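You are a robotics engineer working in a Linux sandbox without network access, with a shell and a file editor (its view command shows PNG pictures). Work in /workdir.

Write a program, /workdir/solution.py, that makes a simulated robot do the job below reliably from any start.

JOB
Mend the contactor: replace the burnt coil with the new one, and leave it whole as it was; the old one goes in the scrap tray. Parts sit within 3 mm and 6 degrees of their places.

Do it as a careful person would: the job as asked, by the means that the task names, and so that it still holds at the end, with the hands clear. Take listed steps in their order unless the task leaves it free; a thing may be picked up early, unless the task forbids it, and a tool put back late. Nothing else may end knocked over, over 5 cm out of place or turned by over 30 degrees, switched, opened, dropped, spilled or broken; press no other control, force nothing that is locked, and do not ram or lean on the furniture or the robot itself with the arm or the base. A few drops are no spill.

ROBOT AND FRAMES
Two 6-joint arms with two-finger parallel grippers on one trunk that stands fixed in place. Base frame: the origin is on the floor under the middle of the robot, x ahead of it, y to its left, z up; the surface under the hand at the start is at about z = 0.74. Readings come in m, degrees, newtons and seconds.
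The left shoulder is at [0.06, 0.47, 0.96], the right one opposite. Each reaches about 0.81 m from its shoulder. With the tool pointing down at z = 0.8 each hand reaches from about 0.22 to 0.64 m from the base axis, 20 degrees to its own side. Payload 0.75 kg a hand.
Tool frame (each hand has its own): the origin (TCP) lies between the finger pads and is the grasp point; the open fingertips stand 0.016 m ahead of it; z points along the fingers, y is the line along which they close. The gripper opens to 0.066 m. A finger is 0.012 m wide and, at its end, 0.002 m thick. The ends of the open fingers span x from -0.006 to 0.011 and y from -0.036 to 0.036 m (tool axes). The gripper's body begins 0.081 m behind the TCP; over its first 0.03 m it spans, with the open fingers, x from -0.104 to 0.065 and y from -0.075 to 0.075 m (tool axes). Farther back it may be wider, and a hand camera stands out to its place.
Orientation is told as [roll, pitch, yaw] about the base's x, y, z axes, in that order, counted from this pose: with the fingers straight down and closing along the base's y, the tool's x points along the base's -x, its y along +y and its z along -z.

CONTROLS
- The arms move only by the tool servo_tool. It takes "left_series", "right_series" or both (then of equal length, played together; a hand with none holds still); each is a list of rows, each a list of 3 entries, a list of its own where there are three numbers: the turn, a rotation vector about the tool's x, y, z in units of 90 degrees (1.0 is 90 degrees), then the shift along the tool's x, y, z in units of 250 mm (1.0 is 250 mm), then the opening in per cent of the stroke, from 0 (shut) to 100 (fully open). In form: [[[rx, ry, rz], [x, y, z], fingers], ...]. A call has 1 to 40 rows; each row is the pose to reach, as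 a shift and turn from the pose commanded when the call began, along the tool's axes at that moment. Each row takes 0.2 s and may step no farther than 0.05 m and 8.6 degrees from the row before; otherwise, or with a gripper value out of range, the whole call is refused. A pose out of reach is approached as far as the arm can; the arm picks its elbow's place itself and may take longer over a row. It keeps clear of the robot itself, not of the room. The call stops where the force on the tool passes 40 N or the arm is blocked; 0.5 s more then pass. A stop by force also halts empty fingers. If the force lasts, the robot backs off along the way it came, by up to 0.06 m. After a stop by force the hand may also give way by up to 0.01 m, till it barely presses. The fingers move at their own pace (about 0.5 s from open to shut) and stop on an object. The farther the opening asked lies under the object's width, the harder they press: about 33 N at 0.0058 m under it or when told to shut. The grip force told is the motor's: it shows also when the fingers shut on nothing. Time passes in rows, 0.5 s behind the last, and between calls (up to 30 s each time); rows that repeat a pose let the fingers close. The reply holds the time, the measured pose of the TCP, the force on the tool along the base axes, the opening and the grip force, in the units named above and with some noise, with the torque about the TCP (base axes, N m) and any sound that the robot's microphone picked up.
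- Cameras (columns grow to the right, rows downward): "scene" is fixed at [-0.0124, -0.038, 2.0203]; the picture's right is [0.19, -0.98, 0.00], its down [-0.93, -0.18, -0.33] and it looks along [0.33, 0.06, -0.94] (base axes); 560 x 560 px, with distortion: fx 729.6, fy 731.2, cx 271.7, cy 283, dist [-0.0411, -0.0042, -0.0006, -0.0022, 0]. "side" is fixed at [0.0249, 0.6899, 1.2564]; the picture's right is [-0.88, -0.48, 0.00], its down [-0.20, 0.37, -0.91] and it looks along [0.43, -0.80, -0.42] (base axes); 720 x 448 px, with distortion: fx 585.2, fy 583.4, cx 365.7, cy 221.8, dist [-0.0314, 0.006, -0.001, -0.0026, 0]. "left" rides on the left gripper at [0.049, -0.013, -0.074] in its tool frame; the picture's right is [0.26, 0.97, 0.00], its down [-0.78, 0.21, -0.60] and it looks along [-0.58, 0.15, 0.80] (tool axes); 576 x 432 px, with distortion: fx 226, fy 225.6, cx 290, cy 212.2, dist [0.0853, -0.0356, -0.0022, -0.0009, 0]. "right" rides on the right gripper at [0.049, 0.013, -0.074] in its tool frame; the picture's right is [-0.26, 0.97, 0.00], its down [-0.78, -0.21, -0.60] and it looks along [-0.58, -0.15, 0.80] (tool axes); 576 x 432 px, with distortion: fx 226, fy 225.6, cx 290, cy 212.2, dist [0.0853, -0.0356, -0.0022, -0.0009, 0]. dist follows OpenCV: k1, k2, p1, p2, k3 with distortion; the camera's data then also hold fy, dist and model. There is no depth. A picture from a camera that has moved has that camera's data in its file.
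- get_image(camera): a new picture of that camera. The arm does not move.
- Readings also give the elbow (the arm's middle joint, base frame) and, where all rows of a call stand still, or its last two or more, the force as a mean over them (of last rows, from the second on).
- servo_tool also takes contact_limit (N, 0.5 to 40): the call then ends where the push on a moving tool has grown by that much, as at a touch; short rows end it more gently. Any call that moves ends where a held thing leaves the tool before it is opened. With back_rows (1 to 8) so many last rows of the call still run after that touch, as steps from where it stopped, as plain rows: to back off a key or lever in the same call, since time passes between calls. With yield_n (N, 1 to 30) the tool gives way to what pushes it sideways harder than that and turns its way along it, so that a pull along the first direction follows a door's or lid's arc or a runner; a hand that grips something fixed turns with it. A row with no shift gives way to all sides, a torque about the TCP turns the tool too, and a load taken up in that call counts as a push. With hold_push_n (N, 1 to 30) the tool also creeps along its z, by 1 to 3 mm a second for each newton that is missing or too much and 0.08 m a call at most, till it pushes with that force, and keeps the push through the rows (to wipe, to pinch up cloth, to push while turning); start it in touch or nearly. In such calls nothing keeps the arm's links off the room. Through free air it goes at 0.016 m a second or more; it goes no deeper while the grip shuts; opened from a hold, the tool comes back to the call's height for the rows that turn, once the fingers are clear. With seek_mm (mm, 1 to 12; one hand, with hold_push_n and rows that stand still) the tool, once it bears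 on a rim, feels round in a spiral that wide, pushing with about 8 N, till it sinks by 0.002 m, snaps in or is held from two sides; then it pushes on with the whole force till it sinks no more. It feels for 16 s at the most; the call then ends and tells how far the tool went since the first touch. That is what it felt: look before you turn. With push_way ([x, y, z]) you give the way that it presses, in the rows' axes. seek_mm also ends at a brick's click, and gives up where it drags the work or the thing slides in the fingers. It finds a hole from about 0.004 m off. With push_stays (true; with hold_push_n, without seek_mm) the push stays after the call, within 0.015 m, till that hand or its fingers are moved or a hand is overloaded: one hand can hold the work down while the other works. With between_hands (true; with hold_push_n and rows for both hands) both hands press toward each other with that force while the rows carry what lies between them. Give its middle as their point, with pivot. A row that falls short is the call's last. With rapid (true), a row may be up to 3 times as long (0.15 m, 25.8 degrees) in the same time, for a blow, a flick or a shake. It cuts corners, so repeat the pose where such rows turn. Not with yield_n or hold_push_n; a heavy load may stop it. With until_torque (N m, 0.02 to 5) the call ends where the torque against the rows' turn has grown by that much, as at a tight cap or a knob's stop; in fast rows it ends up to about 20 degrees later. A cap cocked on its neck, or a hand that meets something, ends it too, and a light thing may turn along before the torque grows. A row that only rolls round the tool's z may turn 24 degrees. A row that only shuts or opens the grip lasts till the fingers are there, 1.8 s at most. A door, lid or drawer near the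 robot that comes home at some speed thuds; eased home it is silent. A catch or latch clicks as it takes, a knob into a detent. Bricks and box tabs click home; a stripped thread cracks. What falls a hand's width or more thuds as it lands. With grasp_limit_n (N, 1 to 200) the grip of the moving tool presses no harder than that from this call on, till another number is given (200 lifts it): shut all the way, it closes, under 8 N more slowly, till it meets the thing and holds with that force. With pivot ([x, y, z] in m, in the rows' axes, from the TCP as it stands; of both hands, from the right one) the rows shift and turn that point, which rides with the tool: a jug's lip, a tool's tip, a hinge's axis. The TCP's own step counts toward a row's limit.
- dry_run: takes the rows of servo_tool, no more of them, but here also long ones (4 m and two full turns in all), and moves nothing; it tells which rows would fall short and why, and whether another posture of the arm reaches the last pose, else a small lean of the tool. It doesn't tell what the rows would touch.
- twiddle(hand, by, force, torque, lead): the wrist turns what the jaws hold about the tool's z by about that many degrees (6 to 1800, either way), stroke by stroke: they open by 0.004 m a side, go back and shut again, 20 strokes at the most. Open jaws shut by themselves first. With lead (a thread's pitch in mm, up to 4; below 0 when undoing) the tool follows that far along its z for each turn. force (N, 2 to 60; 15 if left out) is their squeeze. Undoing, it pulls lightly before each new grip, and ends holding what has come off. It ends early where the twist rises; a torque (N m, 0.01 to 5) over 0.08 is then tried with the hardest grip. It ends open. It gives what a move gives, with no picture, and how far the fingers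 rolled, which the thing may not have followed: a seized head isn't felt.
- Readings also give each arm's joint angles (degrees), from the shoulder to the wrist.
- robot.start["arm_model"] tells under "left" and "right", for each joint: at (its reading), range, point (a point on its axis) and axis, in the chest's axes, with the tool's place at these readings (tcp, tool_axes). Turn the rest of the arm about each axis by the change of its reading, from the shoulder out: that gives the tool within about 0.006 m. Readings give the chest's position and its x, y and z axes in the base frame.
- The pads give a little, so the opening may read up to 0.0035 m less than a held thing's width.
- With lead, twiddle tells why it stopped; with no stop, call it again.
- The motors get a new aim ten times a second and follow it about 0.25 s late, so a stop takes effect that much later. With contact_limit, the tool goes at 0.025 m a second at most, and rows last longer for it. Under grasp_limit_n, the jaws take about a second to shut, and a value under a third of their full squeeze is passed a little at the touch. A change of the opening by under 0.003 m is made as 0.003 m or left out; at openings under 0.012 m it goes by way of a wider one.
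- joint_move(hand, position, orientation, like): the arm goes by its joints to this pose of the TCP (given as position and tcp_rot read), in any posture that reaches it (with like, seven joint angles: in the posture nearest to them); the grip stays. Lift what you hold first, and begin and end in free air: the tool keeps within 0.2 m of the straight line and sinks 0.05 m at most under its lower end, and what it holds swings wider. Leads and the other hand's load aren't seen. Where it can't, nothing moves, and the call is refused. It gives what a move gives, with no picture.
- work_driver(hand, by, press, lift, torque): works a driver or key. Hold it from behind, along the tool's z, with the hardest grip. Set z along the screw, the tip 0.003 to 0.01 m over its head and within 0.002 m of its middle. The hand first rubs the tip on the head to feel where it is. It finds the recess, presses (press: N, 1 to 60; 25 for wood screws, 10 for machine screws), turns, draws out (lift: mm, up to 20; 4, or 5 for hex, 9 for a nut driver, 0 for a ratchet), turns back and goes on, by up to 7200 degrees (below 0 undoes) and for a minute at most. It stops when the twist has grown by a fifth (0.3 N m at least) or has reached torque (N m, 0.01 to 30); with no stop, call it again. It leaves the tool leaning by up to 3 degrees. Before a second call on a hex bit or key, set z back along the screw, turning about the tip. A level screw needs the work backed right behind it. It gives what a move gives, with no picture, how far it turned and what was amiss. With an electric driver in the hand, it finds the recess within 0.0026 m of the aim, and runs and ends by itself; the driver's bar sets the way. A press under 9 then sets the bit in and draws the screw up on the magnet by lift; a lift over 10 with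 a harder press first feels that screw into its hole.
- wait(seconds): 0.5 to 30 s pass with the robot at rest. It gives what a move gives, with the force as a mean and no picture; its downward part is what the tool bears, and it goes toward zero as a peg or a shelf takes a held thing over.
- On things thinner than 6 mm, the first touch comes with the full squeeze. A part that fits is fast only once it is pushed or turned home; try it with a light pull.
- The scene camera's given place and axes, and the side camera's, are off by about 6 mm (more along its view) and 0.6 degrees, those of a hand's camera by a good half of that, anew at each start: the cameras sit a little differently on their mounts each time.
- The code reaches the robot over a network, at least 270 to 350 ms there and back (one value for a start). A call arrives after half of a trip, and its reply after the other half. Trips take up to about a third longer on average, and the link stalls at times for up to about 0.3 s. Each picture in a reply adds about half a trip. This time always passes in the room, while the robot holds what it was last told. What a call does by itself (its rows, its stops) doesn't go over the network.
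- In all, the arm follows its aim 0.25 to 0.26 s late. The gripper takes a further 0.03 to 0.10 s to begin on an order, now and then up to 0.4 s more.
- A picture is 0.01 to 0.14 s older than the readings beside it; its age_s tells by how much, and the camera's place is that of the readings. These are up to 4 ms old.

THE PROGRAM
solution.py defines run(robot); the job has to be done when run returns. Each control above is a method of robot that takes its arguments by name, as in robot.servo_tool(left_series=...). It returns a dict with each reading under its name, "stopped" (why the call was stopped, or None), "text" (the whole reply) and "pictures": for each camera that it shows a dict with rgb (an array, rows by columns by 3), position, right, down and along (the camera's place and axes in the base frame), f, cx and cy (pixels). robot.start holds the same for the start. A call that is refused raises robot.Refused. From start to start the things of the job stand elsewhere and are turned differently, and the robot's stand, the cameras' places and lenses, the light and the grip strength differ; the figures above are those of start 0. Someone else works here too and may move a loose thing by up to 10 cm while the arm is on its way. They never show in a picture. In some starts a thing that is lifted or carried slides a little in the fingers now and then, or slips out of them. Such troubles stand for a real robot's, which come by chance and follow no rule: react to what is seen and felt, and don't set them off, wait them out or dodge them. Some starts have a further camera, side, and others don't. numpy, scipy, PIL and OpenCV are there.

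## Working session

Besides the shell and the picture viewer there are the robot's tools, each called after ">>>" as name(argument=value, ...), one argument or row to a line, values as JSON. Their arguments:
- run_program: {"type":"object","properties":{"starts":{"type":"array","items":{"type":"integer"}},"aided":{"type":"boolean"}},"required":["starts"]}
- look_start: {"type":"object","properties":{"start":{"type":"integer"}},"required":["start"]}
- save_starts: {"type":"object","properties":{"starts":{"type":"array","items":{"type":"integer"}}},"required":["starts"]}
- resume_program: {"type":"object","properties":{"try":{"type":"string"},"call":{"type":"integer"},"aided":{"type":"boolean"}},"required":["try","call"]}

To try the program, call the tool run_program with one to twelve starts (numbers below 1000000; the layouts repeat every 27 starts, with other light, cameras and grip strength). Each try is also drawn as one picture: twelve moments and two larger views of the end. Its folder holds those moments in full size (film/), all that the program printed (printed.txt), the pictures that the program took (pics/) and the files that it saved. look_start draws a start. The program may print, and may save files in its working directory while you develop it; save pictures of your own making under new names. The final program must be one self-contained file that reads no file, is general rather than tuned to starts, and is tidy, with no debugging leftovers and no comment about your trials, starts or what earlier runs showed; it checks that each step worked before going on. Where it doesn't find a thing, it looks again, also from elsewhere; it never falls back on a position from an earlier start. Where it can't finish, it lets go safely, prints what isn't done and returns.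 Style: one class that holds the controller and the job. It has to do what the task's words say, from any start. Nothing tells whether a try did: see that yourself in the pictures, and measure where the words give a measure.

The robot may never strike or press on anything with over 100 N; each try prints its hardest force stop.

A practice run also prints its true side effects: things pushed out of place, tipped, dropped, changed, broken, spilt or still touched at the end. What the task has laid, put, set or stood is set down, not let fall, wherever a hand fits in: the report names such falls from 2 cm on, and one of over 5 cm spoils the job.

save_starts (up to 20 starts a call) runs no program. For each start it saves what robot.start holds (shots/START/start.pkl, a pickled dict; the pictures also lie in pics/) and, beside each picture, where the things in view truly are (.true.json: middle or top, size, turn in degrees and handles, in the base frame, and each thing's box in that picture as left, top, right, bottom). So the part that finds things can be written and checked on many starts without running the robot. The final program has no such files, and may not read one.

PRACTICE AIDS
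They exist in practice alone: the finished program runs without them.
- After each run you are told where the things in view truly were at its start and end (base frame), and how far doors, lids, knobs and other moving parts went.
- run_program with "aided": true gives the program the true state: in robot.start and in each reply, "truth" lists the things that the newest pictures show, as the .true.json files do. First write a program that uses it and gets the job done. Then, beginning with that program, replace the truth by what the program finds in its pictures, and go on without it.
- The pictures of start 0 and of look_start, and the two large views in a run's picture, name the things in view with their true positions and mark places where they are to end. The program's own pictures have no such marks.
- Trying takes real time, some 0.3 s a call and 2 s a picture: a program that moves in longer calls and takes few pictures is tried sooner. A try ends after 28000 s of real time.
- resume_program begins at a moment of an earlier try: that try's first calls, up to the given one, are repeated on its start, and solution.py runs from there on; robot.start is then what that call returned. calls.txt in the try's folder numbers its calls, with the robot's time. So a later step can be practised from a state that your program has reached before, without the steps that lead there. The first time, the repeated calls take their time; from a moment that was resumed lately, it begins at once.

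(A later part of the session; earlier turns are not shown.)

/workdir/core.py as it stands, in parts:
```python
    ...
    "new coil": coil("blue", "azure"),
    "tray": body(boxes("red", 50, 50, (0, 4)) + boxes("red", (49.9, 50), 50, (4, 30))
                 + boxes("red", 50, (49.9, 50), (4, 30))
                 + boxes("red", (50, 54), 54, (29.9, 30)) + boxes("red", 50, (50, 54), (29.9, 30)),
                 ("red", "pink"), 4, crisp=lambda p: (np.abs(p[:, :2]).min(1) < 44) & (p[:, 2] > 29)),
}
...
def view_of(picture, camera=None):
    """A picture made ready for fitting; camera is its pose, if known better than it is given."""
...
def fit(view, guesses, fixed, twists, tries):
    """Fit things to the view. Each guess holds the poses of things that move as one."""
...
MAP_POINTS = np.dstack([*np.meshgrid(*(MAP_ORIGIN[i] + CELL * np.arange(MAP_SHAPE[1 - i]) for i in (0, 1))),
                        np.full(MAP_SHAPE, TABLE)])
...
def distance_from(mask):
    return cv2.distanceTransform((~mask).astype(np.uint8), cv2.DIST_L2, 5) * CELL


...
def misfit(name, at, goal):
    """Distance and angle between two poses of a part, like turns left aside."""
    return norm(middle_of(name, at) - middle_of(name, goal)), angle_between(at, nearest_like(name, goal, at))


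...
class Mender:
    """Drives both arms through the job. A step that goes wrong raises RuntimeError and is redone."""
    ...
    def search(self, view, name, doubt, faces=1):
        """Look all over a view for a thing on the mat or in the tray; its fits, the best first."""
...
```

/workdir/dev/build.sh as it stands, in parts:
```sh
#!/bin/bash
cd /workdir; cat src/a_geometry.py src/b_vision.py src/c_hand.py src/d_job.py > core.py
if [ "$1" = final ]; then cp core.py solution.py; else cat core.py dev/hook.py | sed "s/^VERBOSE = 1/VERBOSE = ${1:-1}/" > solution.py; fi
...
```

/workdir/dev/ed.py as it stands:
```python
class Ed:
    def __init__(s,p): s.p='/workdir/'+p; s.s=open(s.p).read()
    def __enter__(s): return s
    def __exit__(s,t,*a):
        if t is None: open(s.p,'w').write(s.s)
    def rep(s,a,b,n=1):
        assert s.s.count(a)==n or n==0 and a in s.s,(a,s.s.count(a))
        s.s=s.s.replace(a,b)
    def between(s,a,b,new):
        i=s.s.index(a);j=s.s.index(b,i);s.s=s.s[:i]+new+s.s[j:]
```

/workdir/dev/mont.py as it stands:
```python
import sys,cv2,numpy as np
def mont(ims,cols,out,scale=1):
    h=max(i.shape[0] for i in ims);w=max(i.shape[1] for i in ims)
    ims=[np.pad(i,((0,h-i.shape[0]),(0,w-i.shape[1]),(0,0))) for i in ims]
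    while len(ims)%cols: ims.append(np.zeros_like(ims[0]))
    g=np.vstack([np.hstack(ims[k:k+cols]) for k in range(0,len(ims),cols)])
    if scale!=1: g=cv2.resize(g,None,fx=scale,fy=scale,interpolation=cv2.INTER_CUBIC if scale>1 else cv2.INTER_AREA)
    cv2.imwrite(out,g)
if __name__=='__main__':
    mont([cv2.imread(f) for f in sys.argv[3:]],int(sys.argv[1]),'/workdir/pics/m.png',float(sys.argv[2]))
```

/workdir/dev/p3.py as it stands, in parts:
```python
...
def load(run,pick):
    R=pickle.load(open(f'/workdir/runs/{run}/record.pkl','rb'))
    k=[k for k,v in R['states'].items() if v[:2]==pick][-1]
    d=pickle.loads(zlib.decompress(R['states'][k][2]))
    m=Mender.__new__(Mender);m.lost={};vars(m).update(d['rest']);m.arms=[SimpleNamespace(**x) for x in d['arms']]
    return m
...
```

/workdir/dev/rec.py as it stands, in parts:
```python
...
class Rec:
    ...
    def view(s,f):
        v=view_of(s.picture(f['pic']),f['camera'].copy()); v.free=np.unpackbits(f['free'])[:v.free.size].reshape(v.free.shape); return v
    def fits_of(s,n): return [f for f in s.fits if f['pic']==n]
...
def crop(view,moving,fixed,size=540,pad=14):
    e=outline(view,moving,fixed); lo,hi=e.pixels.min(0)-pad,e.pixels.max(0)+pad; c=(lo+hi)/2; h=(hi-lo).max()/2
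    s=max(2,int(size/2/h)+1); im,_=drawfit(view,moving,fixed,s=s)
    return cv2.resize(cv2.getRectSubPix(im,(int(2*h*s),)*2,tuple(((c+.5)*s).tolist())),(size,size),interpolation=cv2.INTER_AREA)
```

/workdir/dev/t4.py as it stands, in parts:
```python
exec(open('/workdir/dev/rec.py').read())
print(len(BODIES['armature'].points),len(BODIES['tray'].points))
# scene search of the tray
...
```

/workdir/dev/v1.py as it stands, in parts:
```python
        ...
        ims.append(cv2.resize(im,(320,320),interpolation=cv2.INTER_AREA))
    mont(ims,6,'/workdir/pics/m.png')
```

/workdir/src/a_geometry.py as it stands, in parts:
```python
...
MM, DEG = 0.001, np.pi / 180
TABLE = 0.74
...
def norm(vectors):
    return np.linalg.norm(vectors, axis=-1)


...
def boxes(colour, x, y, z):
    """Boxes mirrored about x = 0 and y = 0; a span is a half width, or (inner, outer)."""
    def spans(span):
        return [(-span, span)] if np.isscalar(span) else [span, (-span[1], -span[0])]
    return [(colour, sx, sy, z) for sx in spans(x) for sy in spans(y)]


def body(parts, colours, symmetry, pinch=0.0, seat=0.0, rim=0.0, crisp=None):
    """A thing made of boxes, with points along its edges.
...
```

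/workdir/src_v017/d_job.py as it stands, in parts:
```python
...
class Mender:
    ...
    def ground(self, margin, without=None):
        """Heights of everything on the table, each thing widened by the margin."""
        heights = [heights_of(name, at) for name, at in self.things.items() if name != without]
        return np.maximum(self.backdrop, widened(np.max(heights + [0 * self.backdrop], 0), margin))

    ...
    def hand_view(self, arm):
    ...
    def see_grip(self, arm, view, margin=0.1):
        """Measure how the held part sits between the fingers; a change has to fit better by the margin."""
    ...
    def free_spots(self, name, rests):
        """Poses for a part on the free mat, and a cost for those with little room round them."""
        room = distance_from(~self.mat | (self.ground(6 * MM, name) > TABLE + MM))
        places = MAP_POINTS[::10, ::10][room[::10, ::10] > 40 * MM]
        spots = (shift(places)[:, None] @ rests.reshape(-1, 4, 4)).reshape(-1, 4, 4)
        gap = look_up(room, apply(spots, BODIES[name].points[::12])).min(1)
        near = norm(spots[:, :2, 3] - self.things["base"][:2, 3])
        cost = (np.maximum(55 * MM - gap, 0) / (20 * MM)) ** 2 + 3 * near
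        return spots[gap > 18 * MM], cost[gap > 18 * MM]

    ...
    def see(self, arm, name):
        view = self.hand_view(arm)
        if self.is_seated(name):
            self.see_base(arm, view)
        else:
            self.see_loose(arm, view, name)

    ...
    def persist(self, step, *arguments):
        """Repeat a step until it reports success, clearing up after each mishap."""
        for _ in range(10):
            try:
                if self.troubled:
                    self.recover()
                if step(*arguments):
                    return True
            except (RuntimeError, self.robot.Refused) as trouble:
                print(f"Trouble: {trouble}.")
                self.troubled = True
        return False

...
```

```bash
cd /workdir && cat > dev/t6.py <<'EOF'
exec(open('/workdir/dev/rec.py').read())
ims=[]
for r,p,t in (('016_start19',28,12),('017_start12',23,30),('016_start24',33,12),('016_start17',27,12)):
    R=Rec(r); f=[f for f in R.fits_of(p) if list(f['guesses'][0])==['armature'] and f['tries']==t][0]; v=R.view(f)
    n=fit(v,f['guesses'],f['fixed'],f['twists'],f['tries'])
    for tag,po in (('old',f['found']['poses']),('new',n.poses)):
        im=crop(v,po,f['fixed'],size=450,pad=24);cv2.putText(im,f"{r}:{p} {tag}",(5,20),0,.6,(0,0,255),2);ims.append(im)
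mont(ims,4,'/workdir/pics/m.png')
EOF
python3 dev/t6.py; ls shots | tr '\n' ' '; cat dev/v1.py | head -40
```

```text
0 1 10 11 12 13 14 15 16 17 18 19 2 20 21 22 23 24 25 26 3 4 5 6 7 8 9 import sys,pickle,json,glob,time
exec(open('/workdir/src/a_geometry.py').read()+open('/workdir/src/b_vision.py').read())
sys.path.insert(0,'/workdir/dev')
from mont import mont
np.set_printoptions(suppress=True,precision=2,linewidth=170)
def drawfit(view,moving,fixed,im=None,s=2,rgb=None,col=(0,255,255)):
    if im is None:
        im=cv2.resize((np.clip((view.tone**2-8)/255,0,1)**.7*255).astype(np.uint8)[...,::-1],None,fx=s,fy=s,interpolation=cv2.INTER_CUBIC)
    e=outline(view,moving,fixed)
    for u,c in zip(e.pixels,e.crease): cv2.circle(im,tuple(np.round(((u+.5)*s-.5)*16).astype(int).tolist()),10,(255,255,0) if c else col,-1,cv2.LINE_AA,4)
    return im
if __name__=='__main__':
    for n,b in BODIES.items(): print(n,len(b.low),len(b.points),b.half)
    ims=[]
    for s in range(27):
        st=pickle.load(open(f'/workdir/shots/{s}/start.pkl','rb'));th={}
        for f in glob.glob(f'/workdir/shots/{s}/pics/*.true.json'):
            for t in json.load(open(f))['things']:
                if 'centre' in t: th[t['name']]=t
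        v=view_of(st['pictures']['scene']);things={};t0=time.time();out=f'{s:2d}'
        for name,tn in(('base','arc cover'),('tray','scrap tray'),('new coil','new coil')):
            fits=[]
            for p in sightings(v,name,things,3):
                gs=[{name:shift(p)@turn('z',a*DEG)} for a in range(0,360//BODIES[name].symmetry,15)]
                if name=='base':
                    for g in gs: g['cover']=raised(g['base'],.052)
                f=fit(v,gs,things,spread(shift(p),(.1,.1,5),(9,9,.5)),1)
                if f: fits.append(f)
            if not fits: out+=' | none';continue
            f=max(fits,key=lambda f:f.evidence);at=f.poses[name]
            t=th.get(tn);e=(at[:2,3]-t['centre'][:2])*1000 if t else np.zeros(2)
            dy=(np.degrees(rotvec_of(at)[2])-(t['yaw']+90 if t else 0));per=360/BODIES[name].symmetry;dy=(dy+per/2)%per-per/2
            out+=f' | {f.score:.2f} {f.size:4.0f} {e[0]:5.0f} {e[1]:5.0f} {dy:5.1f}'
            if f.score>.5: things.update(f.poses)
        print(out,round(time.time()-t0,1))
        cm=colour_map(v);im=np.zeros(cm.shape+(3,),np.uint8)
        for k,c in COLOURS.items(): im[cm==k]=c[::-1]
        ims.append(cv2.resize(im,(320,320),interpolation=cv2.INTER_AREA))
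    mont(ims,6,'/workdir/pics/m.png')
```

View /workdir/pics/m.png

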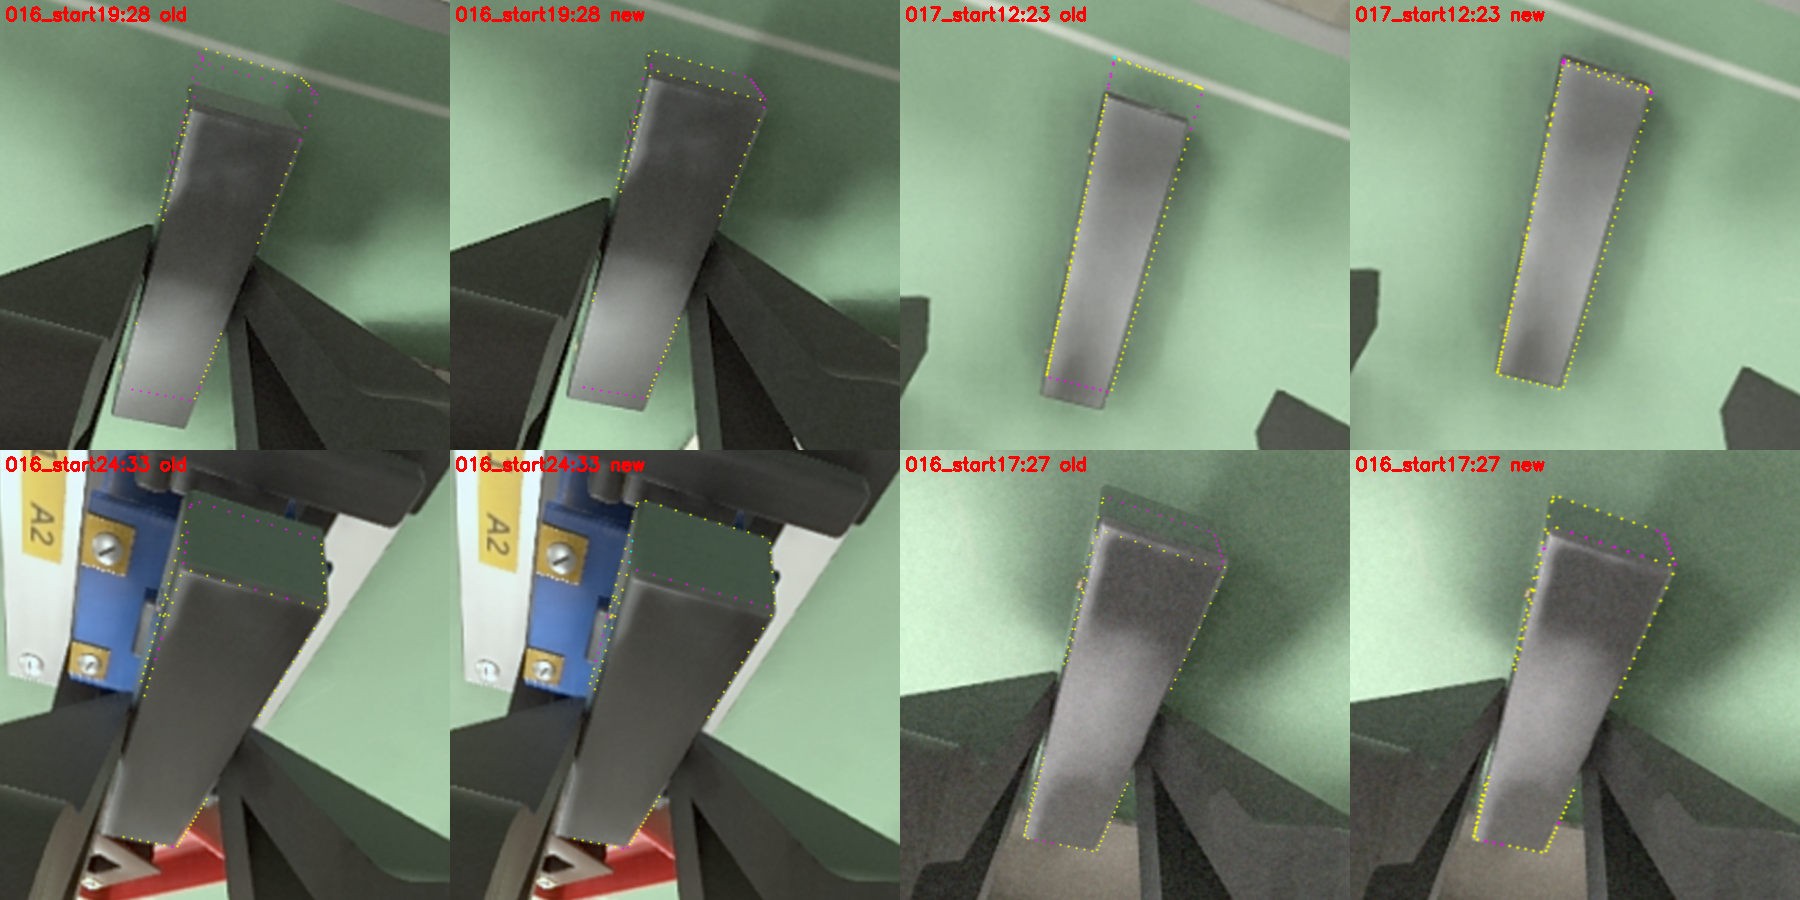

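```bash
cd /workdir && cat > dev/t7.py <<'EOF'
import sys,pickle,json,glob
exec(open(sys.argv[1]).read())
for s in range(27):
    st=pickle.load(open(f'/workdir/shots/{s}/start.pkl','rb'));th={}
    for f in glob.glob(f'/workdir/shots/{s}/pics/*.true.json'):
        for t in json.load(open(f))['things']:
            if 'centre' in t: th[t['name']]=t
    v=view_of(st['pictures']['scene']);m=Mender(SimpleNamespace(start=st));out=f'{s:2d}';e0=0
    for name,tn in(('base','arc cover'),('tray','scrap tray')):
        r=m.search(v,name,np.zeros((0,6)))
        if not r: out+=' | none'; continue
        f=r[0];t=th.get(tn);e=(f.at[:2,3]-t['centre'][:2])*1000-e0 if t else np.zeros(2)
        out+=f' | {f.score:.2f} {f.size:4.0f} {e[0]:5.1f} {e[1]:5.1f}'
        if f.score>.45: m.things[name]=f.at; e0=e
    print(out,flush=True)
EOF
export OMP_NUM_THREADS=1 OPENBLAS_NUM_THREADS=1; (python3 dev/t7.py /tmp/core_old.py > /tmp/a.txt &) ; python3 dev/t7.py core.py > /tmp/b.txt; sleep 5; paste /tmp/a.txt <(cut -d'|' -f3 /tmp/b.txt)
cat > dev/t8.py <<'EOF'
exec(open('/workdir/dev/rec.py').read())
for r,ps in (('017_start7',(12,27,28,31,35,36)),('016_start12',(12,)),('016_start15',(12,24)),('017_start12',(23,)),('016_start19',(12,))):
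    R=Rec(r)
    for p in ps:
        fs=[f for f in R.fits_of(p) if f['found'] and 'armature' in f['found']['poses']]
        if not fs: continue
        f=max(fs,key=lambda f:f['found']['score']);v=R.view(f);m=Mender(SimpleNamespace(start=R.start));m.things=dict(f['fixed'])
        res=m.search(v,'armature',f['twists'][:6],6)
        print(r,p,f['found']['poses']['armature'][2,:3].round(),*[f'| {x.score:.2f}/{x.evidence:.0f} up={x.at[2,:3].round()} {misfit("armature",x.at,f["found"]["poses"]["armature"])[0]*1000:.0f}mm' for x in res],flush=True)
EOF
python3 dev/t8.py
```

```text
 0 | 0.72  397   4.7 -18.2 | 0.76  262  -3.3   1.2	 0.82  230  -2.5   0.8
 1 | 0.67  397  -9.4  23.9 | 0.56  233  -2.3  -4.0	 0.48  168  -1.9 -18.4
 2 | 0.82  374   4.2  16.6 | 0.28  371 -18.6   0.4	 0.22  285 -36.4  -1.3
 3 | 0.91  417  11.7   6.7 | 0.58  388   0.8  -0.8	 0.64  320   1.1  -0.6
 4 | 0.67  403  -7.9   3.5 | 0.24  237 298.3  53.6	 0.28  199 300.6  53.7
 5 | 0.57  364   6.2  16.1 | 0.59  359   0.4   0.0	 0.63  296   0.9  -0.3
 6 | 0.74  326  11.3   4.9 | 0.67  351  -1.6   5.4	 0.57  209  -1.3   5.2
 7 | 0.87  410  -3.7  -9.7 | 0.65  297  -1.8   1.1	 0.66  223  -1.4   0.7
 8 | 0.63  388  -6.0 -16.2 | 0.53  277 -25.9   4.6	 0.49  173 -25.8   4.2
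 9 | 0.58  467   8.3 -13.2 | 0.71  327  -1.1   2.2	 0.80  269  -0.7   1.4
10 | 0.71  468   9.4  14.9 | 0.61  263  -0.0   0.6	 0.60  194   0.6  -0.1
11 | 0.68  385   5.4 -17.3 | 0.64  261  -2.3   1.0	 0.69  213  -1.9   1.0
12 | 0.67  424  -7.4  -2.7 | 0.69  356  -2.5   1.6	 0.79  293  -2.4   1.7
13 | 0.77  374  -4.1   6.8 | 0.81  328  -0.3   1.9	 0.83  270  -0.3   1.7
14 | 0.31  279 -15.9 -14.6 | 0.54  294  -5.1   9.4	 0.61  247  -4.5   9.9
15 | 0.33  425  -1.3 -30.2 | 0.76  300  -4.1  -3.6	 0.64  251   4.5  -3.9
16 | 0.62  396  -3.3  -8.0 | 0.75  313  -3.1   1.7	 0.70  239  -2.7   1.8
17 | 0.71  499  -3.2   1.4 | 0.71  330  -3.5  -1.9	 0.72  280  -1.1  -0.6
18 | 0.70  415  -1.8  -9.5 | 0.65  262  -1.5   3.6	 0.64  193  -1.2   2.7
19 | 0.76  423   6.1   5.2 | 0.76  271   0.2   0.8	 0.75  230   0.9   0.3
20 | 0.58  423  -0.0  -3.8 | 0.32  270 -36.3  43.8	 0.38  222 -35.7  43.0
21 | 0.70  357  -6.3  15.6 | 0.38  348  -5.0   8.1	 0.38  296  -4.5   7.2
22 | 0.71  364   5.3  -3.1 | 0.60  329  -4.6   3.1	 0.77  280  -4.2   2.7
23 | 0.77  343   3.5   0.2 | 0.33  152 335.5  82.7	 0.39   44 366.4  75.5
24 | 0.48  438  -0.3  -5.5 | 0.55  298  -3.0   0.2	 0.55  253  -2.1   0.7
25 | 0.70  444   6.3  -0.6 | 0.57  301  -3.3   2.5	 0.60  283  -4.0   2.5
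26 | 0.63  448  -4.7  -7.0 | 0.57  281  -1.2   2.9	 0.58  236  -0.7   3.5
017_start7 12 [ 0. -0.  1.] | 0.78/94 up=[0. 0. 1.] 2mm | 0.74/85 up=[0. 0. 1.] 2mm | 0.67/63 up=[0. 0. 1.] 9mm | 0.46/5 up=[0. 0. 1.] 246mm
017_start7 27 [-0. -0.  1.] | 0.63/46 up=[1. 0. 0.] 3mm | 0.63/43 up=[1. 0. 0.] 2mm | 0.63/41 up=[1. 0. 0.] 3mm | 0.36/-9 up=[ 0. -1.  0.] 227mm
017_start7 28 [ 1. -0.  0.] | 0.92/76 up=[-1.  0.  0.] 1mm | 0.83/65 up=[1. 0. 0.] 2mm | 0.64/28 up=[1. 0. 0.] 23mm
017_start7 31 [ 0. -1. -0.] | 0.71/38 up=[0. 1. 0.] 0mm | 0.56/7 up=[ 0. -1.  0.] 137mm | 0.00/-55 up=[ 0.  0. -1.] 131mm
017_start7 35 [-0.  0.  1.] | 0.70/69 up=[0. 0. 1.] 3mm | 0.63/51 up=[0. 0. 1.] 2mm | 0.65/19 up=[0. 0. 1.] 250mm
017_start7 36 [-0. -0.  1.] | 0.74/77 up=[0. 0. 1.] 1mm | 0.66/43 up=[0. 0. 1.] 1mm | 0.44/6 up=[0. 0. 1.] 29mm | 0.47/-2 up=[0. 0. 1.] 280mm
016_start12 12 [0. 0. 1.] | 0.55/40 up=[0. 0. 1.] 3mm | 0.55/37 up=[0. 0. 1.] 3mm | 0.57/33 up=[0. 0. 1.] 24mm
016_start15 12 [0. 0. 1.] | 0.54/30 up=[0. 0. 1.] 5mm | 0.47/18 up=[0. 0. 1.] 6mm | 0.49/15 up=[0. 0. 1.] 35mm
016_start15 24 [-0.  0.  1.] | 0.56/41 up=[0. 0. 1.] 1mm | 0.56/40 up=[0. 0. 1.] 0mm | 0.47/14 up=[0. 0. 1.] 10mm
017_start12 23 [ 0. -0.  1.] | 0.74/77 up=[0. 0. 1.] 6mm | 0.66/63 up=[0. 0. 1.] 0mm | 0.61/43 up=[0. 0. 1.] 2mm | 0.52/3 up=[0. 0. 1.] 287mm
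016_start19 12 [ 0. -0.  1.] | 0.74/82 up=[0. 0. 1.] 2mm | 0.64/29 up=[ 0.  0. -1.] 53mm | 0.52/24 up=[0. 0. 1.] 2mm
```

```bash
cd /workdir && sed 's/"tray": body(boxes("red", 50, 50, (0, 4))/"tray": body(boxes("red", 48, 48, (0, 4))/; s/& (p\[:, 2\] > 29))/\& (np.abs(p[:, 2] - 15) > 14))/' core.py > /tmp/core_b.py; diff core.py /tmp/core_b.py; export OMP_NUM_THREADS=1 OPENBLAS_NUM_THREADS=1; python3 dev/t7.py /tmp/core_b.py > /tmp/c.txt; paste <(cut -d'|' -f3 /tmp/a.txt) <(cut -d'|' -f3 /tmp/b.txt) <(cut -d'|' -f3 /tmp/c.txt) | cat -n
```

```text
153c153
<     "tray": body(boxes("red", 50, 50, (0, 4)) + boxes("red", (49.9, 50), 50, (4, 30))
---
>     "tray": body(boxes("red", 48, 48, (0, 4)) + boxes("red", (49.9, 50), 50, (4, 30))
156c156
<                  ("red", "pink"), 4, crisp=lambda p: (np.abs(p[:, :2]).min(1) < 44) & (p[:, 2] > 29)),
---
>                  ("red", "pink"), 4, crisp=lambda p: (np.abs(p[:, :2]).min(1) < 44) & (np.abs(p[:, 2] - 15) > 14)),
     1	 0.76  262  -3.3   1.2	 0.82  230  -2.5   0.8	 0.82  181  -2.5   0.4
     2	 0.56  233  -2.3  -4.0	 0.48  168  -1.9 -18.4	 0.56  217  -2.6 -18.3
     3	 0.28  371 -18.6   0.4	 0.22  285 -36.4  -1.3	 0.30  238 -12.0   4.1
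     4	 0.58  388   0.8  -0.8	 0.64  320   1.1  -0.6	 0.68  299   1.1  -0.7
     5	 0.24  237 298.3  53.6	 0.28  199 300.6  53.7	 0.32  193  31.1  -5.2
     6	 0.59  359   0.4   0.0	 0.63  296   0.9  -0.3	 0.72  255   0.9  -0.4
     7	 0.67  351  -1.6   5.4	 0.57  209  -1.3   5.2	 0.68  270  -1.4   5.6
     8	 0.65  297  -1.8   1.1	 0.66  223  -1.4   0.7	 0.66  225  -1.4   0.7
     9	 0.53  277 -25.9   4.6	 0.49  173 -25.8   4.2	 0.55  218 -25.5   4.9
    10	 0.71  327  -1.1   2.2	 0.80  269  -0.7   1.4	 0.88  232  -0.7   1.4
    11	 0.61  263  -0.0   0.6	 0.60  194   0.6  -0.1	 0.59  195   0.6  -0.1
    12	 0.64  261  -2.3   1.0	 0.69  213  -1.9   1.0	 0.79  181  -1.9   0.9
    13	 0.69  356  -2.5   1.6	 0.79  293  -2.4   1.7	 0.77  250  -2.6   1.6
    14	 0.81  328  -0.3   1.9	 0.83  270  -0.3   1.7	 0.86  234  -0.3   1.5
    15	 0.54  294  -5.1   9.4	 0.61  247  -4.5   9.9	 0.61  248  -4.5   9.8
    16	 0.76  300  -4.1  -3.6	 0.64  251   4.5  -3.9	 0.67  233   4.5  -3.9
    17	 0.75  313  -3.1   1.7	 0.70  239  -2.7   1.8	 0.72  296  -3.0   1.7
    18	 0.71  330  -3.5  -1.9	 0.72  280  -1.1  -0.6	 0.71  281  -1.1  -0.6
    19	 0.65  262  -1.5   3.6	 0.64  193  -1.2   2.7	 0.64  177  -1.2   2.7
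    20	 0.76  271   0.2   0.8	 0.75  230   0.9   0.3	 0.80  199   0.8   0.1
    21	 0.32  270 -36.3  43.8	 0.38  222 -35.7  43.0	 0.41  189 -36.1  43.5
    22	 0.38  348  -5.0   8.1	 0.38  296  -4.5   7.2	 0.38  298  -4.5   7.3
    23	 0.60  329  -4.6   3.1	 0.77  280  -4.2   2.7	 0.76  262  -4.2   2.7
    24	 0.33  152 335.5  82.7	 0.39   44 366.4  75.5	 0.33  142 332.7  83.0
    25	 0.55  298  -3.0   0.2	 0.55  253  -2.1   0.7	 0.58  237  -2.2   0.6
    26	 0.57  301  -3.3   2.5	 0.60  283  -4.0   2.5	 0.60  284  -3.9   2.5
    27	 0.57  281  -1.2   2.9	 0.58  236  -0.7   3.5	 0.57  237  -0.7   3.4
```

```bash
cd /workdir && python3 - <<'EOF'
exec(open('dev/ed.py').read())
with Ed('src/a_geometry.py') as e:
    e.rep('"tray": body(boxes("red", 50, 50, (0, 4))','"tray": body(boxes("red", 48, 48, (0, 4))')
    e.rep('& (p[:, 2] > 29)),','& (np.abs(p[:, 2] - 15) > 14)),')
with Ed('src/d_job.py') as e:
    e.rep('''        room = distance_from(~self.mat | (self.ground(6 * MM, name) > TABLE + MM))
''','''        taken = ~self.mat | (self.ground(6 * MM, name) > TABLE + MM)
        for missing in self.lost.keys() - self.things.keys():
            taken |= norm((MAP_POINTS - self.lost[missing][:3, 3])[..., :2]) < 0.09
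        room = distance_from(taken)
''')
    e.rep('''        view = self.hand_view(arm)
        self.see_grip(arm, view, 0)
        if in_tray:''','''        view = self.hand_view(arm)
        with suppress(RuntimeError):  # it is set down by touch, and looked at afterwards
            self.see_grip(arm, view, 0)
        if in_tray:''')
    e.rep('for _ in range(10):\n            try:','for _ in range(12):\n            try:')
EOF
dev/build.sh 2
```

```text
1257 core.py
```

>>> run_program(
  starts=[27,28,29,30,31,32,33,34,35,36,37,38],
)

```text
start 27: the program ran to its end; ended at 408 s after 250 calls; force stops 0; side effects: none; picture: runs/018_start27/film.png
truly, at the start (base frame, m): new coil middle [0.405, -0.106, 0.755], turned -133.0 degrees; arc cover middle [0.45, 0.095, 0.809], turned -90.0 degrees; burnt coil middle [0.45, 0.095, 0.767], turned -90.0 degrees; scrap tray top [0.329, 0.059, 0.744], turned 97.0 degrees; scrap tray middle [0.329, 0.059, 0.755], turned 97.0 degrees; brown plug middle [0.335, -0.321, 0.746], turned -90.0 degrees; blue plug middle [0.375, -0.321, 0.746], turned -90.0 degrees; green plug middle [0.295, -0.333, 0.746], turned -90.0 degrees; black plug middle [0.415, -0.333, 0.746], turned -90.0 degrees; grey plug middle [0.255, -0.345, 0.746], turned -90.0 degrees; leaflet middle [0.699, 0.05, 0.873], turned -98.0 degrees
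truly, at the end (base frame, m): new coil middle [0.451, 0.095, 0.767], turned -90.0 degrees; arc cover middle [0.45, 0.095, 0.809], turned -90.0 degrees; burnt coil middle [0.327, 0.061, 0.759], turned -54.0 degrees; scrap tray top [0.329, 0.059, 0.744], turned 97.0 degrees; green plug middle [0.295, -0.333, 0.746], turned -90.0 degrees; grey plug middle [0.255, -0.345, 0.746], turned -90.0 degrees; brown plug middle [0.335, -0.321, 0.746], turned -90.0 degrees; blue plug middle [0.375, -0.321, 0.746], turned -90.0 degrees; black plug middle [0.415, -0.333, 0.746], turned -90.0 degrees
  t=399 call 246 HEARD snap STOP None F=[5.5, -3.0, 25.0] w=0.0
END t 408.0 calls 250 pics 46 cpu 78

start 28: the program ran to its end; ended at 455 s after 272 calls; force stops 0; side effects: none; picture: runs/018_start28/film.png
truly, at the start (base frame, m): new coil middle [0.4, -0.048, 0.755], turned 18.0 degrees; arc cover middle [0.5, 0.195, 0.809], turned -90.0 degrees; burnt coil middle [0.5, 0.195, 0.767], turned -90.0 degrees; scrap tray top [0.505, -0.02, 0.744], turned -90.0 degrees; scrap tray middle [0.505, -0.02, 0.755], turned -90.0 degrees; brown plug middle [0.385, -0.221, 0.746], turned -90.0 degrees; blue plug middle [0.425, -0.221, 0.746], turned -90.0 degrees; green plug middle [0.345, -0.233, 0.746], turned -90.0 degrees; grey plug middle [0.305, -0.245, 0.746], turned -90.0 degrees; black plug middle [0.465, -0.233, 0.746], turned -90.0 degrees
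truly, at the end (base frame, m): new coil middle [0.501, 0.194, 0.767], turned -90.0 degrees; arc cover middle [0.5, 0.195, 0.809], turned -90.0 degrees; burnt coil middle [0.504, -0.019, 0.759], turned -135.0 degrees; scrap tray top [0.505, -0.02, 0.744], turned -90.0 degrees; grey plug middle [0.305, -0.245, 0.746], turned -90.0 degrees; green plug middle [0.345, -0.233, 0.746], turned -90.0 degrees; brown plug middle [0.385, -0.221, 0.746], turned -90.0 degrees; blue plug middle [0.425, -0.221, 0.746], turned -90.0 degrees; black plug middle [0.465, -0.233, 0.746], turned -90.0 degrees
  t=446 call 268 HEARD snap STOP None F=[-4.2, 1.5, 26.9] w=0.0
END t 454.9 calls 272 pics 49 cpu 82

start 29: the program ran to its end; ended at 419 s after 251 calls; force stops 0; side effects: none; picture: runs/018_start29/film.png
truly, at the start (base frame, m): new coil middle [0.34, 0.041, 0.755], turned -177.0 degrees; arc cover middle [0.45, 0.095, 0.809], turned -90.0 degrees; burnt coil middle [0.45, 0.095, 0.767], turned -90.0 degrees; scrap tray top [0.412, -0.08, 0.744], turned -176.0 degrees; scrap tray middle [0.412, -0.08, 0.755], turned -176.0 degrees; leaflet middle [0.636, 0.079, 0.873], turned -82.0 degrees; brown plug middle [0.335, -0.321, 0.746], turned -90.0 degrees; green plug middle [0.295, -0.333, 0.746], turned -90.0 degrees; blue plug middle [0.375, -0.321, 0.746], turned -90.0 degrees; grey plug middle [0.255, -0.345, 0.746], turned -90.0 degrees; black plug middle [0.415, -0.333, 0.746], turned -90.0 degrees
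truly, at the end (base frame, m): new coil middle [0.451, 0.095, 0.767], turned -90.0 degrees; arc cover middle [0.45, 0.095, 0.809], turned -90.0 degrees; burnt coil middle [0.412, -0.08, 0.759], turned -130.0 degrees; scrap tray top [0.412, -0.079, 0.744], turned -176.0 degrees; green plug middle [0.295, -0.333, 0.746], turned -90.0 degrees; grey plug middle [0.255, -0.345, 0.746], turned -90.0 degrees; brown plug middle [0.335, -0.321, 0.746], turned -90.0 degrees; blue plug middle [0.375, -0.321, 0.746], turned -90.0 degrees; black plug middle [0.415, -0.333, 0.746], turned -90.0 degrees; wiring chart middle [0.749, -0.42, 0.873], turned -90.0 degrees
  t=410 call 247 HEARD snap STOP None F=[11.2, -10.9, 26.4] w=0.0
END t 418.8 calls 251 pics 47 cpu 76

start 30: the program ran to its end; ended at 462 s after 268 calls; force stops 0; side effects: ct carrier is still touched; picture: runs/018_start30/film.png
truly, at the start (base frame, m): new coil middle [0.299, -0.109, 0.755], turned -146.0 degrees; arc cover middle [0.35, -0.005, 0.809], turned -90.0 degrees; burnt coil middle [0.35, -0.005, 0.767], turned -90.0 degrees; scrap tray top [0.355, -0.22, 0.744], turned -90.0 degrees; scrap tray middle [0.355, -0.22, 0.755], turned -90.0 degrees; leaflet middle [0.572, -0.047, 0.873], turned -79.0 degrees; blue plug middle [0.275, -0.421, 0.746], turned -90.0 degrees; black plug middle [0.315, -0.433, 0.746], turned -90.0 degrees; brown plug middle [0.235, -0.421, 0.746], turned -90.0 degrees; green plug middle [0.195, -0.433, 0.746], turned -90.0 degrees
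truly, at the end (base frame, m): new coil middle [0.35, -0.005, 0.767], turned -92.0 degrees; iron armature middle [0.35, -0.006, 0.794], turned -90.0 degrees; contact carrier middle [0.127, -0.373, 0.975], turned 19.0 degrees; arc cover middle [0.323, 0.177, 0.757], turned -89.0 degrees; burnt coil middle [0.355, -0.22, 0.759], turned -135.0 degrees; scrap tray top [0.355, -0.22, 0.744], turned -90.0 degrees; grey plug middle [0.155, -0.445, 0.746], turned -90.0 degrees; green plug middle [0.195, -0.433, 0.746], turned -90.0 degrees; brown plug middle [0.235, -0.421, 0.746], turned -90.0 degrees; blue plug middle [0.275, -0.421, 0.746], turned -90.0 degrees; black plug middle [0.315, -0.433, 0.746], turned -90.0 degrees; scrap tray middle [0.355, -0.22, 0.755], turned -90.0 degrees
Trouble: a pose is out of reach.
Trouble: a pose is out of reach.
Trouble: a pose is out of reach.
Trouble: a pose is out of reach.
Trouble: a pose is out of reach.
Not done: carrier to seat, cover to seat
END t 461.9 calls 268 pics 40 cpu 84

start 31: the program ran to its end; ended at 417 s after 246 calls; force stops 0; side effects: none; picture: runs/018_start31/film.png
truly, at the start (base frame, m): new coil middle [0.329, 0.031, 0.755], turned 119.0 degrees; arc cover middle [0.45, 0.095, 0.809], turned -90.0 degrees; burnt coil middle [0.45, 0.095, 0.767], turned -90.0 degrees; scrap tray top [0.455, -0.12, 0.744], turned -90.0 degrees; scrap tray middle [0.455, -0.12, 0.755], turned -90.0 degrees; brown plug middle [0.335, -0.321, 0.746], turned -90.0 degrees; blue plug middle [0.375, -0.321, 0.746], turned -90.0 degrees; green plug middle [0.295, -0.333, 0.746], turned -90.0 degrees; black plug middle [0.415, -0.333, 0.746], turned -90.0 degrees; leaflet middle [0.654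, 0.084, 0.873], turned -92.0 degrees; grey plug middle [0.255, -0.345, 0.746], turned -90.0 degrees
truly, at the end (base frame, m): new coil middle [0.45, 0.095, 0.767], turned -90.0 degrees; arc cover middle [0.45, 0.095, 0.809], turned -90.0 degrees; burnt coil middle [0.453, -0.121, 0.759], turned -135.0 degrees; scrap tray top [0.455, -0.12, 0.744], turned -90.0 degrees; green plug middle [0.295, -0.333, 0.746], turned -90.0 degrees; grey plug middle [0.255, -0.345, 0.746], turned -90.0 degrees; brown plug middle [0.335, -0.321, 0.746], turned -90.0 degrees; blue plug middle [0.375, -0.321, 0.746], turned -90.0 degrees; black plug middle [0.415, -0.333, 0.746], turned -90.0 degrees; scrap tray middle [0.455, -0.12, 0.755], turned -90.0 degrees
  t=407 call 242 HEARD snap STOP None F=[-2.0, 2.5, 27.7] w=0.0
END t 416.4 calls 246 pics 46 cpu 75

start 32: the program ran to its end; ended at 436 s after 274 calls; force stops 0; side effects: none; picture: runs/018_start32/film.png
truly, at the start (base frame, m): new coil middle [0.353, 0.118, 0.755], turned -172.0 degrees; arc cover middle [0.45, 0.045, 0.809], turned -90.0 degrees; burnt coil middle [0.45, 0.045, 0.767], turned -90.0 degrees; scrap tray top [0.455, -0.17, 0.744], turned -90.0 degrees; scrap tray middle [0.455, -0.17, 0.755], turned -90.0 degrees; leaflet middle [0.695, 0.024, 0.873], turned -76.0 degrees; brown plug middle [0.335, -0.371, 0.746], turned -90.0 degrees; green plug middle [0.295, -0.383, 0.746], turned -90.0 degrees; blue plug middle [0.375, -0.371, 0.746], turned -90.0 degrees; grey plug middle [0.255, -0.395, 0.746], turned -90.0 degrees
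truly, at the end (base frame, m): new coil middle [0.451, 0.044, 0.767], turned -90.0 degrees; arc cover middle [0.45, 0.045, 0.809], turned -90.0 degrees; burnt coil middle [0.455, -0.17, 0.759], turned -135.0 degrees; scrap tray top [0.455, -0.17, 0.744], turned -90.0 degrees; green plug middle [0.295, -0.383, 0.746], turned -90.0 degrees; brown plug middle [0.335, -0.371, 0.746], turned -90.0 degrees; blue plug middle [0.375, -0.371, 0.746], turned -90.0 degrees; grey plug middle [0.255, -0.395, 0.746], turned -90.0 degrees; black plug middle [0.415, -0.383, 0.746], turned -90.0 degrees; scrap tray middle [0.455, -0.17, 0.755], turned -90.0 degrees; wiring chart middle [0.749, -0.47, 0.873], turned -90.0 degrees
  t=426 call 270 HEARD snap STOP None F=[5.2, -2.7, 28.0] w=0.0
END t 435.8 calls 274 pics 49 cpu 75

start 33: the program ran to its end; ended at 439 s after 262 calls; force stops 0; side effects: none; picture: runs/018_start33/film.png
truly, at the start (base frame, m): new coil middle [0.476, 0.073, 0.755], turned 66.0 degrees; arc cover middle [0.35, 0.045, 0.809], turned -90.0 degrees; burnt coil middle [0.35, 0.045, 0.767], turned -90.0 degrees; scrap tray top [0.355, -0.17, 0.744], turned -90.0 degrees; scrap tray middle [0.355, -0.17, 0.755], turned -90.0 degrees; leaflet middle [0.63, -0.017, 0.873], turned -92.0 degrees; blue plug middle [0.275, -0.371, 0.746], turned -90.0 degrees; black plug middle [0.315, -0.383, 0.746], turned -90.0 degrees; brown plug middle [0.235, -0.371, 0.746], turned -90.0 degrees; green plug middle [0.195, -0.383, 0.746], turned -90.0 degrees
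truly, at the end (base frame, m): new coil middle [0.351, 0.044, 0.767], turned -90.0 degrees; arc cover middle [0.35, 0.045, 0.809], turned -90.0 degrees; burnt coil middle [0.355, -0.168, 0.759], turned -104.0 degrees; scrap tray top [0.355, -0.17, 0.744], turned -90.0 degrees; black plug middle [0.315, -0.383, 0.746], turned -90.0 degrees; blue plug middle [0.275, -0.371, 0.746], turned -90.0 degrees; brown plug middle [0.235, -0.371, 0.746], turned -90.0 degrees; green plug middle [0.195, -0.383, 0.746], turned -90.0 degrees; grey plug middle [0.155, -0.395, 0.746], turned -90.0 degrees; wiring chart middle [0.649, -0.47, 0.873], turned -90.0 degrees; scrap tray middle [0.355, -0.17, 0.755], turned -90.0 degrees
  t=430 call 258 HEARD snap STOP None F=[5.4, -8.2, 21.0] w=0.0
END t 438.6 calls 262 pics 48 cpu 85

start 34: the program ran to its end; ended at 383 s after 232 calls; force stops 0; side effects: none; picture: runs/018_start34/film.png
truly, at the start (base frame, m): new coil middle [0.491, 0.188, 0.755], turned 89.0 degrees; arc cover middle [0.4, 0.145, 0.809], turned -90.0 degrees; burnt coil middle [0.4, 0.145, 0.767], turned -90.0 degrees; scrap tray top [0.405, -0.07, 0.744], turned -90.0 degrees; scrap tray middle [0.405, -0.07, 0.755], turned -90.0 degrees; blue plug middle [0.325, -0.271, 0.746], turned -90.0 degrees; brown plug middle [0.285, -0.271, 0.746], turned -90.0 degrees; black plug middle [0.365, -0.283, 0.746], turned -90.0 degrees; green plug middle [0.245, -0.283, 0.746], turned -90.0 degrees; leaflet middle [0.676, 0.122, 0.873], turned -103.0 degrees; grey plug middle [0.205, -0.295, 0.746], turned -90.0 degrees
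truly, at the end (base frame, m): new coil middle [0.4, 0.144, 0.767], turned -90.0 degrees; arc cover middle [0.4, 0.145, 0.809], turned -90.0 degrees; burnt coil middle [0.403, -0.07, 0.759], turned -45.0 degrees; scrap tray top [0.405, -0.07, 0.744], turned -90.0 degrees; black plug middle [0.365, -0.283, 0.746], turned -90.0 degrees; blue plug middle [0.325, -0.271, 0.746], turned -90.0 degrees; brown plug middle [0.285, -0.271, 0.746], turned -90.0 degrees; green plug middle [0.245, -0.283, 0.746], turned -90.0 degrees; grey plug middle [0.205, -0.295, 0.746], turned -90.0 degrees; wiring chart middle [0.699, -0.37, 0.873], turned -90.0 degrees
  t=374 call 228 HEARD snap STOP None F=[0.9, -0.5, 27.4] w=0.0
END t 382.3 calls 232 pics 43 cpu 67

start 35: the program ran to its end; ended at 453 s after 273 calls; force stops 0; side effects: none; picture: runs/018_start35/film.png
truly, at the start (base frame, m): new coil middle [0.314, -0.069, 0.755], turned 100.0 degrees; arc cover middle [0.4, 0.045, 0.809], turned -90.0 degrees; burnt coil middle [0.4, 0.045, 0.767], turned -90.0 degrees; scrap tray top [0.405, -0.17, 0.744], turned -90.0 degrees; scrap tray middle [0.405, -0.17, 0.755], turned -90.0 degrees; blue plug middle [0.325, -0.371, 0.746], turned -90.0 degrees; brown plug middle [0.285, -0.371, 0.746], turned -90.0 degrees; black plug middle [0.365, -0.383, 0.746], turned -90.0 degrees; green plug middle [0.245, -0.383, 0.746], turned -90.0 degrees; grey plug middle [0.205, -0.395, 0.746], turned -90.0 degrees
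truly, at the end (base frame, m): new coil middle [0.4, 0.046, 0.767], turned -89.0 degrees; arc cover middle [0.4, 0.045, 0.809], turned -90.0 degrees; burnt coil middle [0.407, -0.166, 0.759], turned 180.0 degrees; scrap tray top [0.405, -0.17, 0.744], turned -90.0 degrees; black plug middle [0.365, -0.383, 0.746], turned -90.0 degrees; blue plug middle [0.325, -0.371, 0.746], turned -90.0 degrees; brown plug middle [0.285, -0.371, 0.746], turned -90.0 degrees; green plug middle [0.245, -0.383, 0.746], turned -90.0 degrees; grey plug middle [0.205, -0.395, 0.746], turned -90.0 degrees; scrap tray middle [0.405, -0.17, 0.755], turned -90.0 degrees; wiring chart middle [0.699, -0.47, 0.873], turned -90.0 degrees
  t=444 call 269 HEARD snap STOP None F=[2.3, -1.6, 23.6] w=0.0
END t 453.0 calls 273 pics 47 cpu 81

start 36: the program ran to its end; ended at 431 s after 260 calls; force stops 0; side effects: none; picture: runs/018_start36/film.png
truly, at the start (base frame, m): new coil middle [0.291, -0.033, 0.755], turned -134.0 degrees; arc cover middle [0.45, 0.095, 0.809], turned -90.0 degrees; burnt coil middle [0.45, 0.095, 0.767], turned -90.0 degrees; scrap tray top [0.319, -0.144, 0.744], turned -1.0 degrees; scrap tray middle [0.319, -0.144, 0.755], turned -1.0 degrees; leaflet middle [0.643, 0.019, 0.873], turned -90.0 degrees; brown plug middle [0.335, -0.321, 0.746], turned -90.0 degrees; blue plug middle [0.375, -0.321, 0.746], turned -90.0 degrees; green plug middle [0.295, -0.333, 0.746], turned -90.0 degrees; black plug middle [0.415, -0.333, 0.746], turned -90.0 degrees; grey plug middle [0.255, -0.345, 0.746], turned -90.0 degrees
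truly, at the end (base frame, m): new coil middle [0.45, 0.094, 0.767], turned -90.0 degrees; arc cover middle [0.45, 0.095, 0.809], turned -90.0 degrees; burnt coil middle [0.319, -0.142, 0.759], turned -136.0 degrees; scrap tray top [0.319, -0.144, 0.744], turned -1.0 degrees; green plug middle [0.295, -0.333, 0.746], turned -90.0 degrees; grey plug middle [0.255, -0.345, 0.746], turned -90.0 degrees; brown plug middle [0.335, -0.321, 0.746], turned -90.0 degrees; blue plug middle [0.375, -0.321, 0.746], turned -90.0 degrees; black plug middle [0.415, -0.333, 0.746], turned -90.0 degrees; scrap tray middle [0.319, -0.144, 0.755], turned -1.0 degrees; wiring chart middle [0.749, -0.42, 0.873], turned -90.0 degrees
  t=422 call 256 HEARD snap STOP None F=[5.8, -2.9, 22.5] w=0.0
END t 430.8 calls 260 pics 46 cpu 71

start 37: the program ran to its end; ended at 547 s after 346 calls; force stops 3, the hardest at 63 N; side effects: none; picture: runs/018_start37/film.png
truly, at the start (base frame, m): new coil middle [0.329, 0.025, 0.755], turned 70.0 degrees; arc cover middle [0.5, 0.145, 0.809], turned -90.0 degrees; burnt coil middle [0.5, 0.145, 0.767], turned -90.0 degrees; scrap tray top [0.487, 0.009, 0.744], turned -84.0 degrees; scrap tray middle [0.487, 0.009, 0.755], turned -84.0 degrees; green plug middle [0.345, -0.283, 0.746], turned -90.0 degrees; brown plug middle [0.385, -0.271, 0.746], turned -90.0 degrees; grey plug middle [0.305, -0.295, 0.746], turned -90.0 degrees; blue plug middle [0.425, -0.271, 0.746], turned -90.0 degrees; black plug middle [0.465, -0.283, 0.746], turned -90.0 degrees
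truly, at the end (base frame, m): new coil middle [0.5, 0.145, 0.767], turned -90.0 degrees; arc cover middle [0.5, 0.145, 0.809], turned -90.0 degrees; burnt coil middle [0.481, 0.013, 0.759], turned -40.0 degrees; scrap tray top [0.487, 0.009, 0.744], turned -84.0 degrees; grey plug middle [0.305, -0.295, 0.746], turned -90.0 degrees; green plug middle [0.345, -0.283, 0.746], turned -90.0 degrees; brown plug middle [0.385, -0.271, 0.746], turned -90.0 degrees; blue plug middle [0.425, -0.271, 0.746], turned -90.0 degrees; black plug middle [0.465, -0.283, 0.746], turned -90.0 degrees
Trouble: the new coil left the fingers.
Trouble: stopped in row 1 (left hand): the force on the tool passed its limit at 52 N (the
Trouble: stopped in row 1 (left hand): the force on the tool passed its limit at 63 N (the
Trouble: stopped in row 1 (left hand): the force on the tool passed its limit at 60 N (the
  t=538 call 342 HEARD snap STOP None F=[2.0, 0.1, 22.2] w=0.0
END t 547.0 calls 346 pics 60 cpu 102

start 38: the program ran to its end; ended at 551 s after 321 calls; force stops 0; side effects: none; picture: runs/018_start38/film.png
truly, at the start (base frame, m): new coil middle [0.322, -0.048, 0.755], turned 125.0 degrees; arc cover middle [0.5, 0.095, 0.809], turned -90.0 degrees; burnt coil middle [0.5, 0.095, 0.767], turned -90.0 degrees; scrap tray top [0.493, -0.067, 0.744], turned -106.0 degrees; scrap tray middle [0.493, -0.067, 0.755], turned -106.0 degrees; brown plug middle [0.385, -0.321, 0.746], turned -90.0 degrees; green plug middle [0.345, -0.333, 0.746], turned -90.0 degrees; grey plug middle [0.305, -0.345, 0.746], turned -90.0 degrees; blue plug middle [0.425, -0.321, 0.746], turned -90.0 degrees; black plug middle [0.465, -0.333, 0.746], turned -90.0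 degrees
truly, at the end (base frame, m): new coil middle [0.5, 0.094, 0.767], turned -90.0 degrees; arc cover middle [0.5, 0.095, 0.809], turned -90.0 degrees; burnt coil middle [0.491, -0.066, 0.759], turned -46.0 degrees; scrap tray top [0.493, -0.067, 0.744], turned -106.0 degrees; grey plug middle [0.305, -0.345, 0.746], turned -90.0 degrees; green plug middle [0.345, -0.333, 0.746], turned -90.0 degrees; brown plug middle [0.385, -0.321, 0.746], turned -90.0 degrees; blue plug middle [0.425, -0.321, 0.746], turned -90.0 degrees; black plug middle [0.465, -0.333, 0.746], turned -90.0 degrees
  t=541 call 317 HEARD snap STOP None F=[-8.4, 9.2, 18.2] w=0.0
END t 550.9 calls 321 pics 55 cpu 92
```

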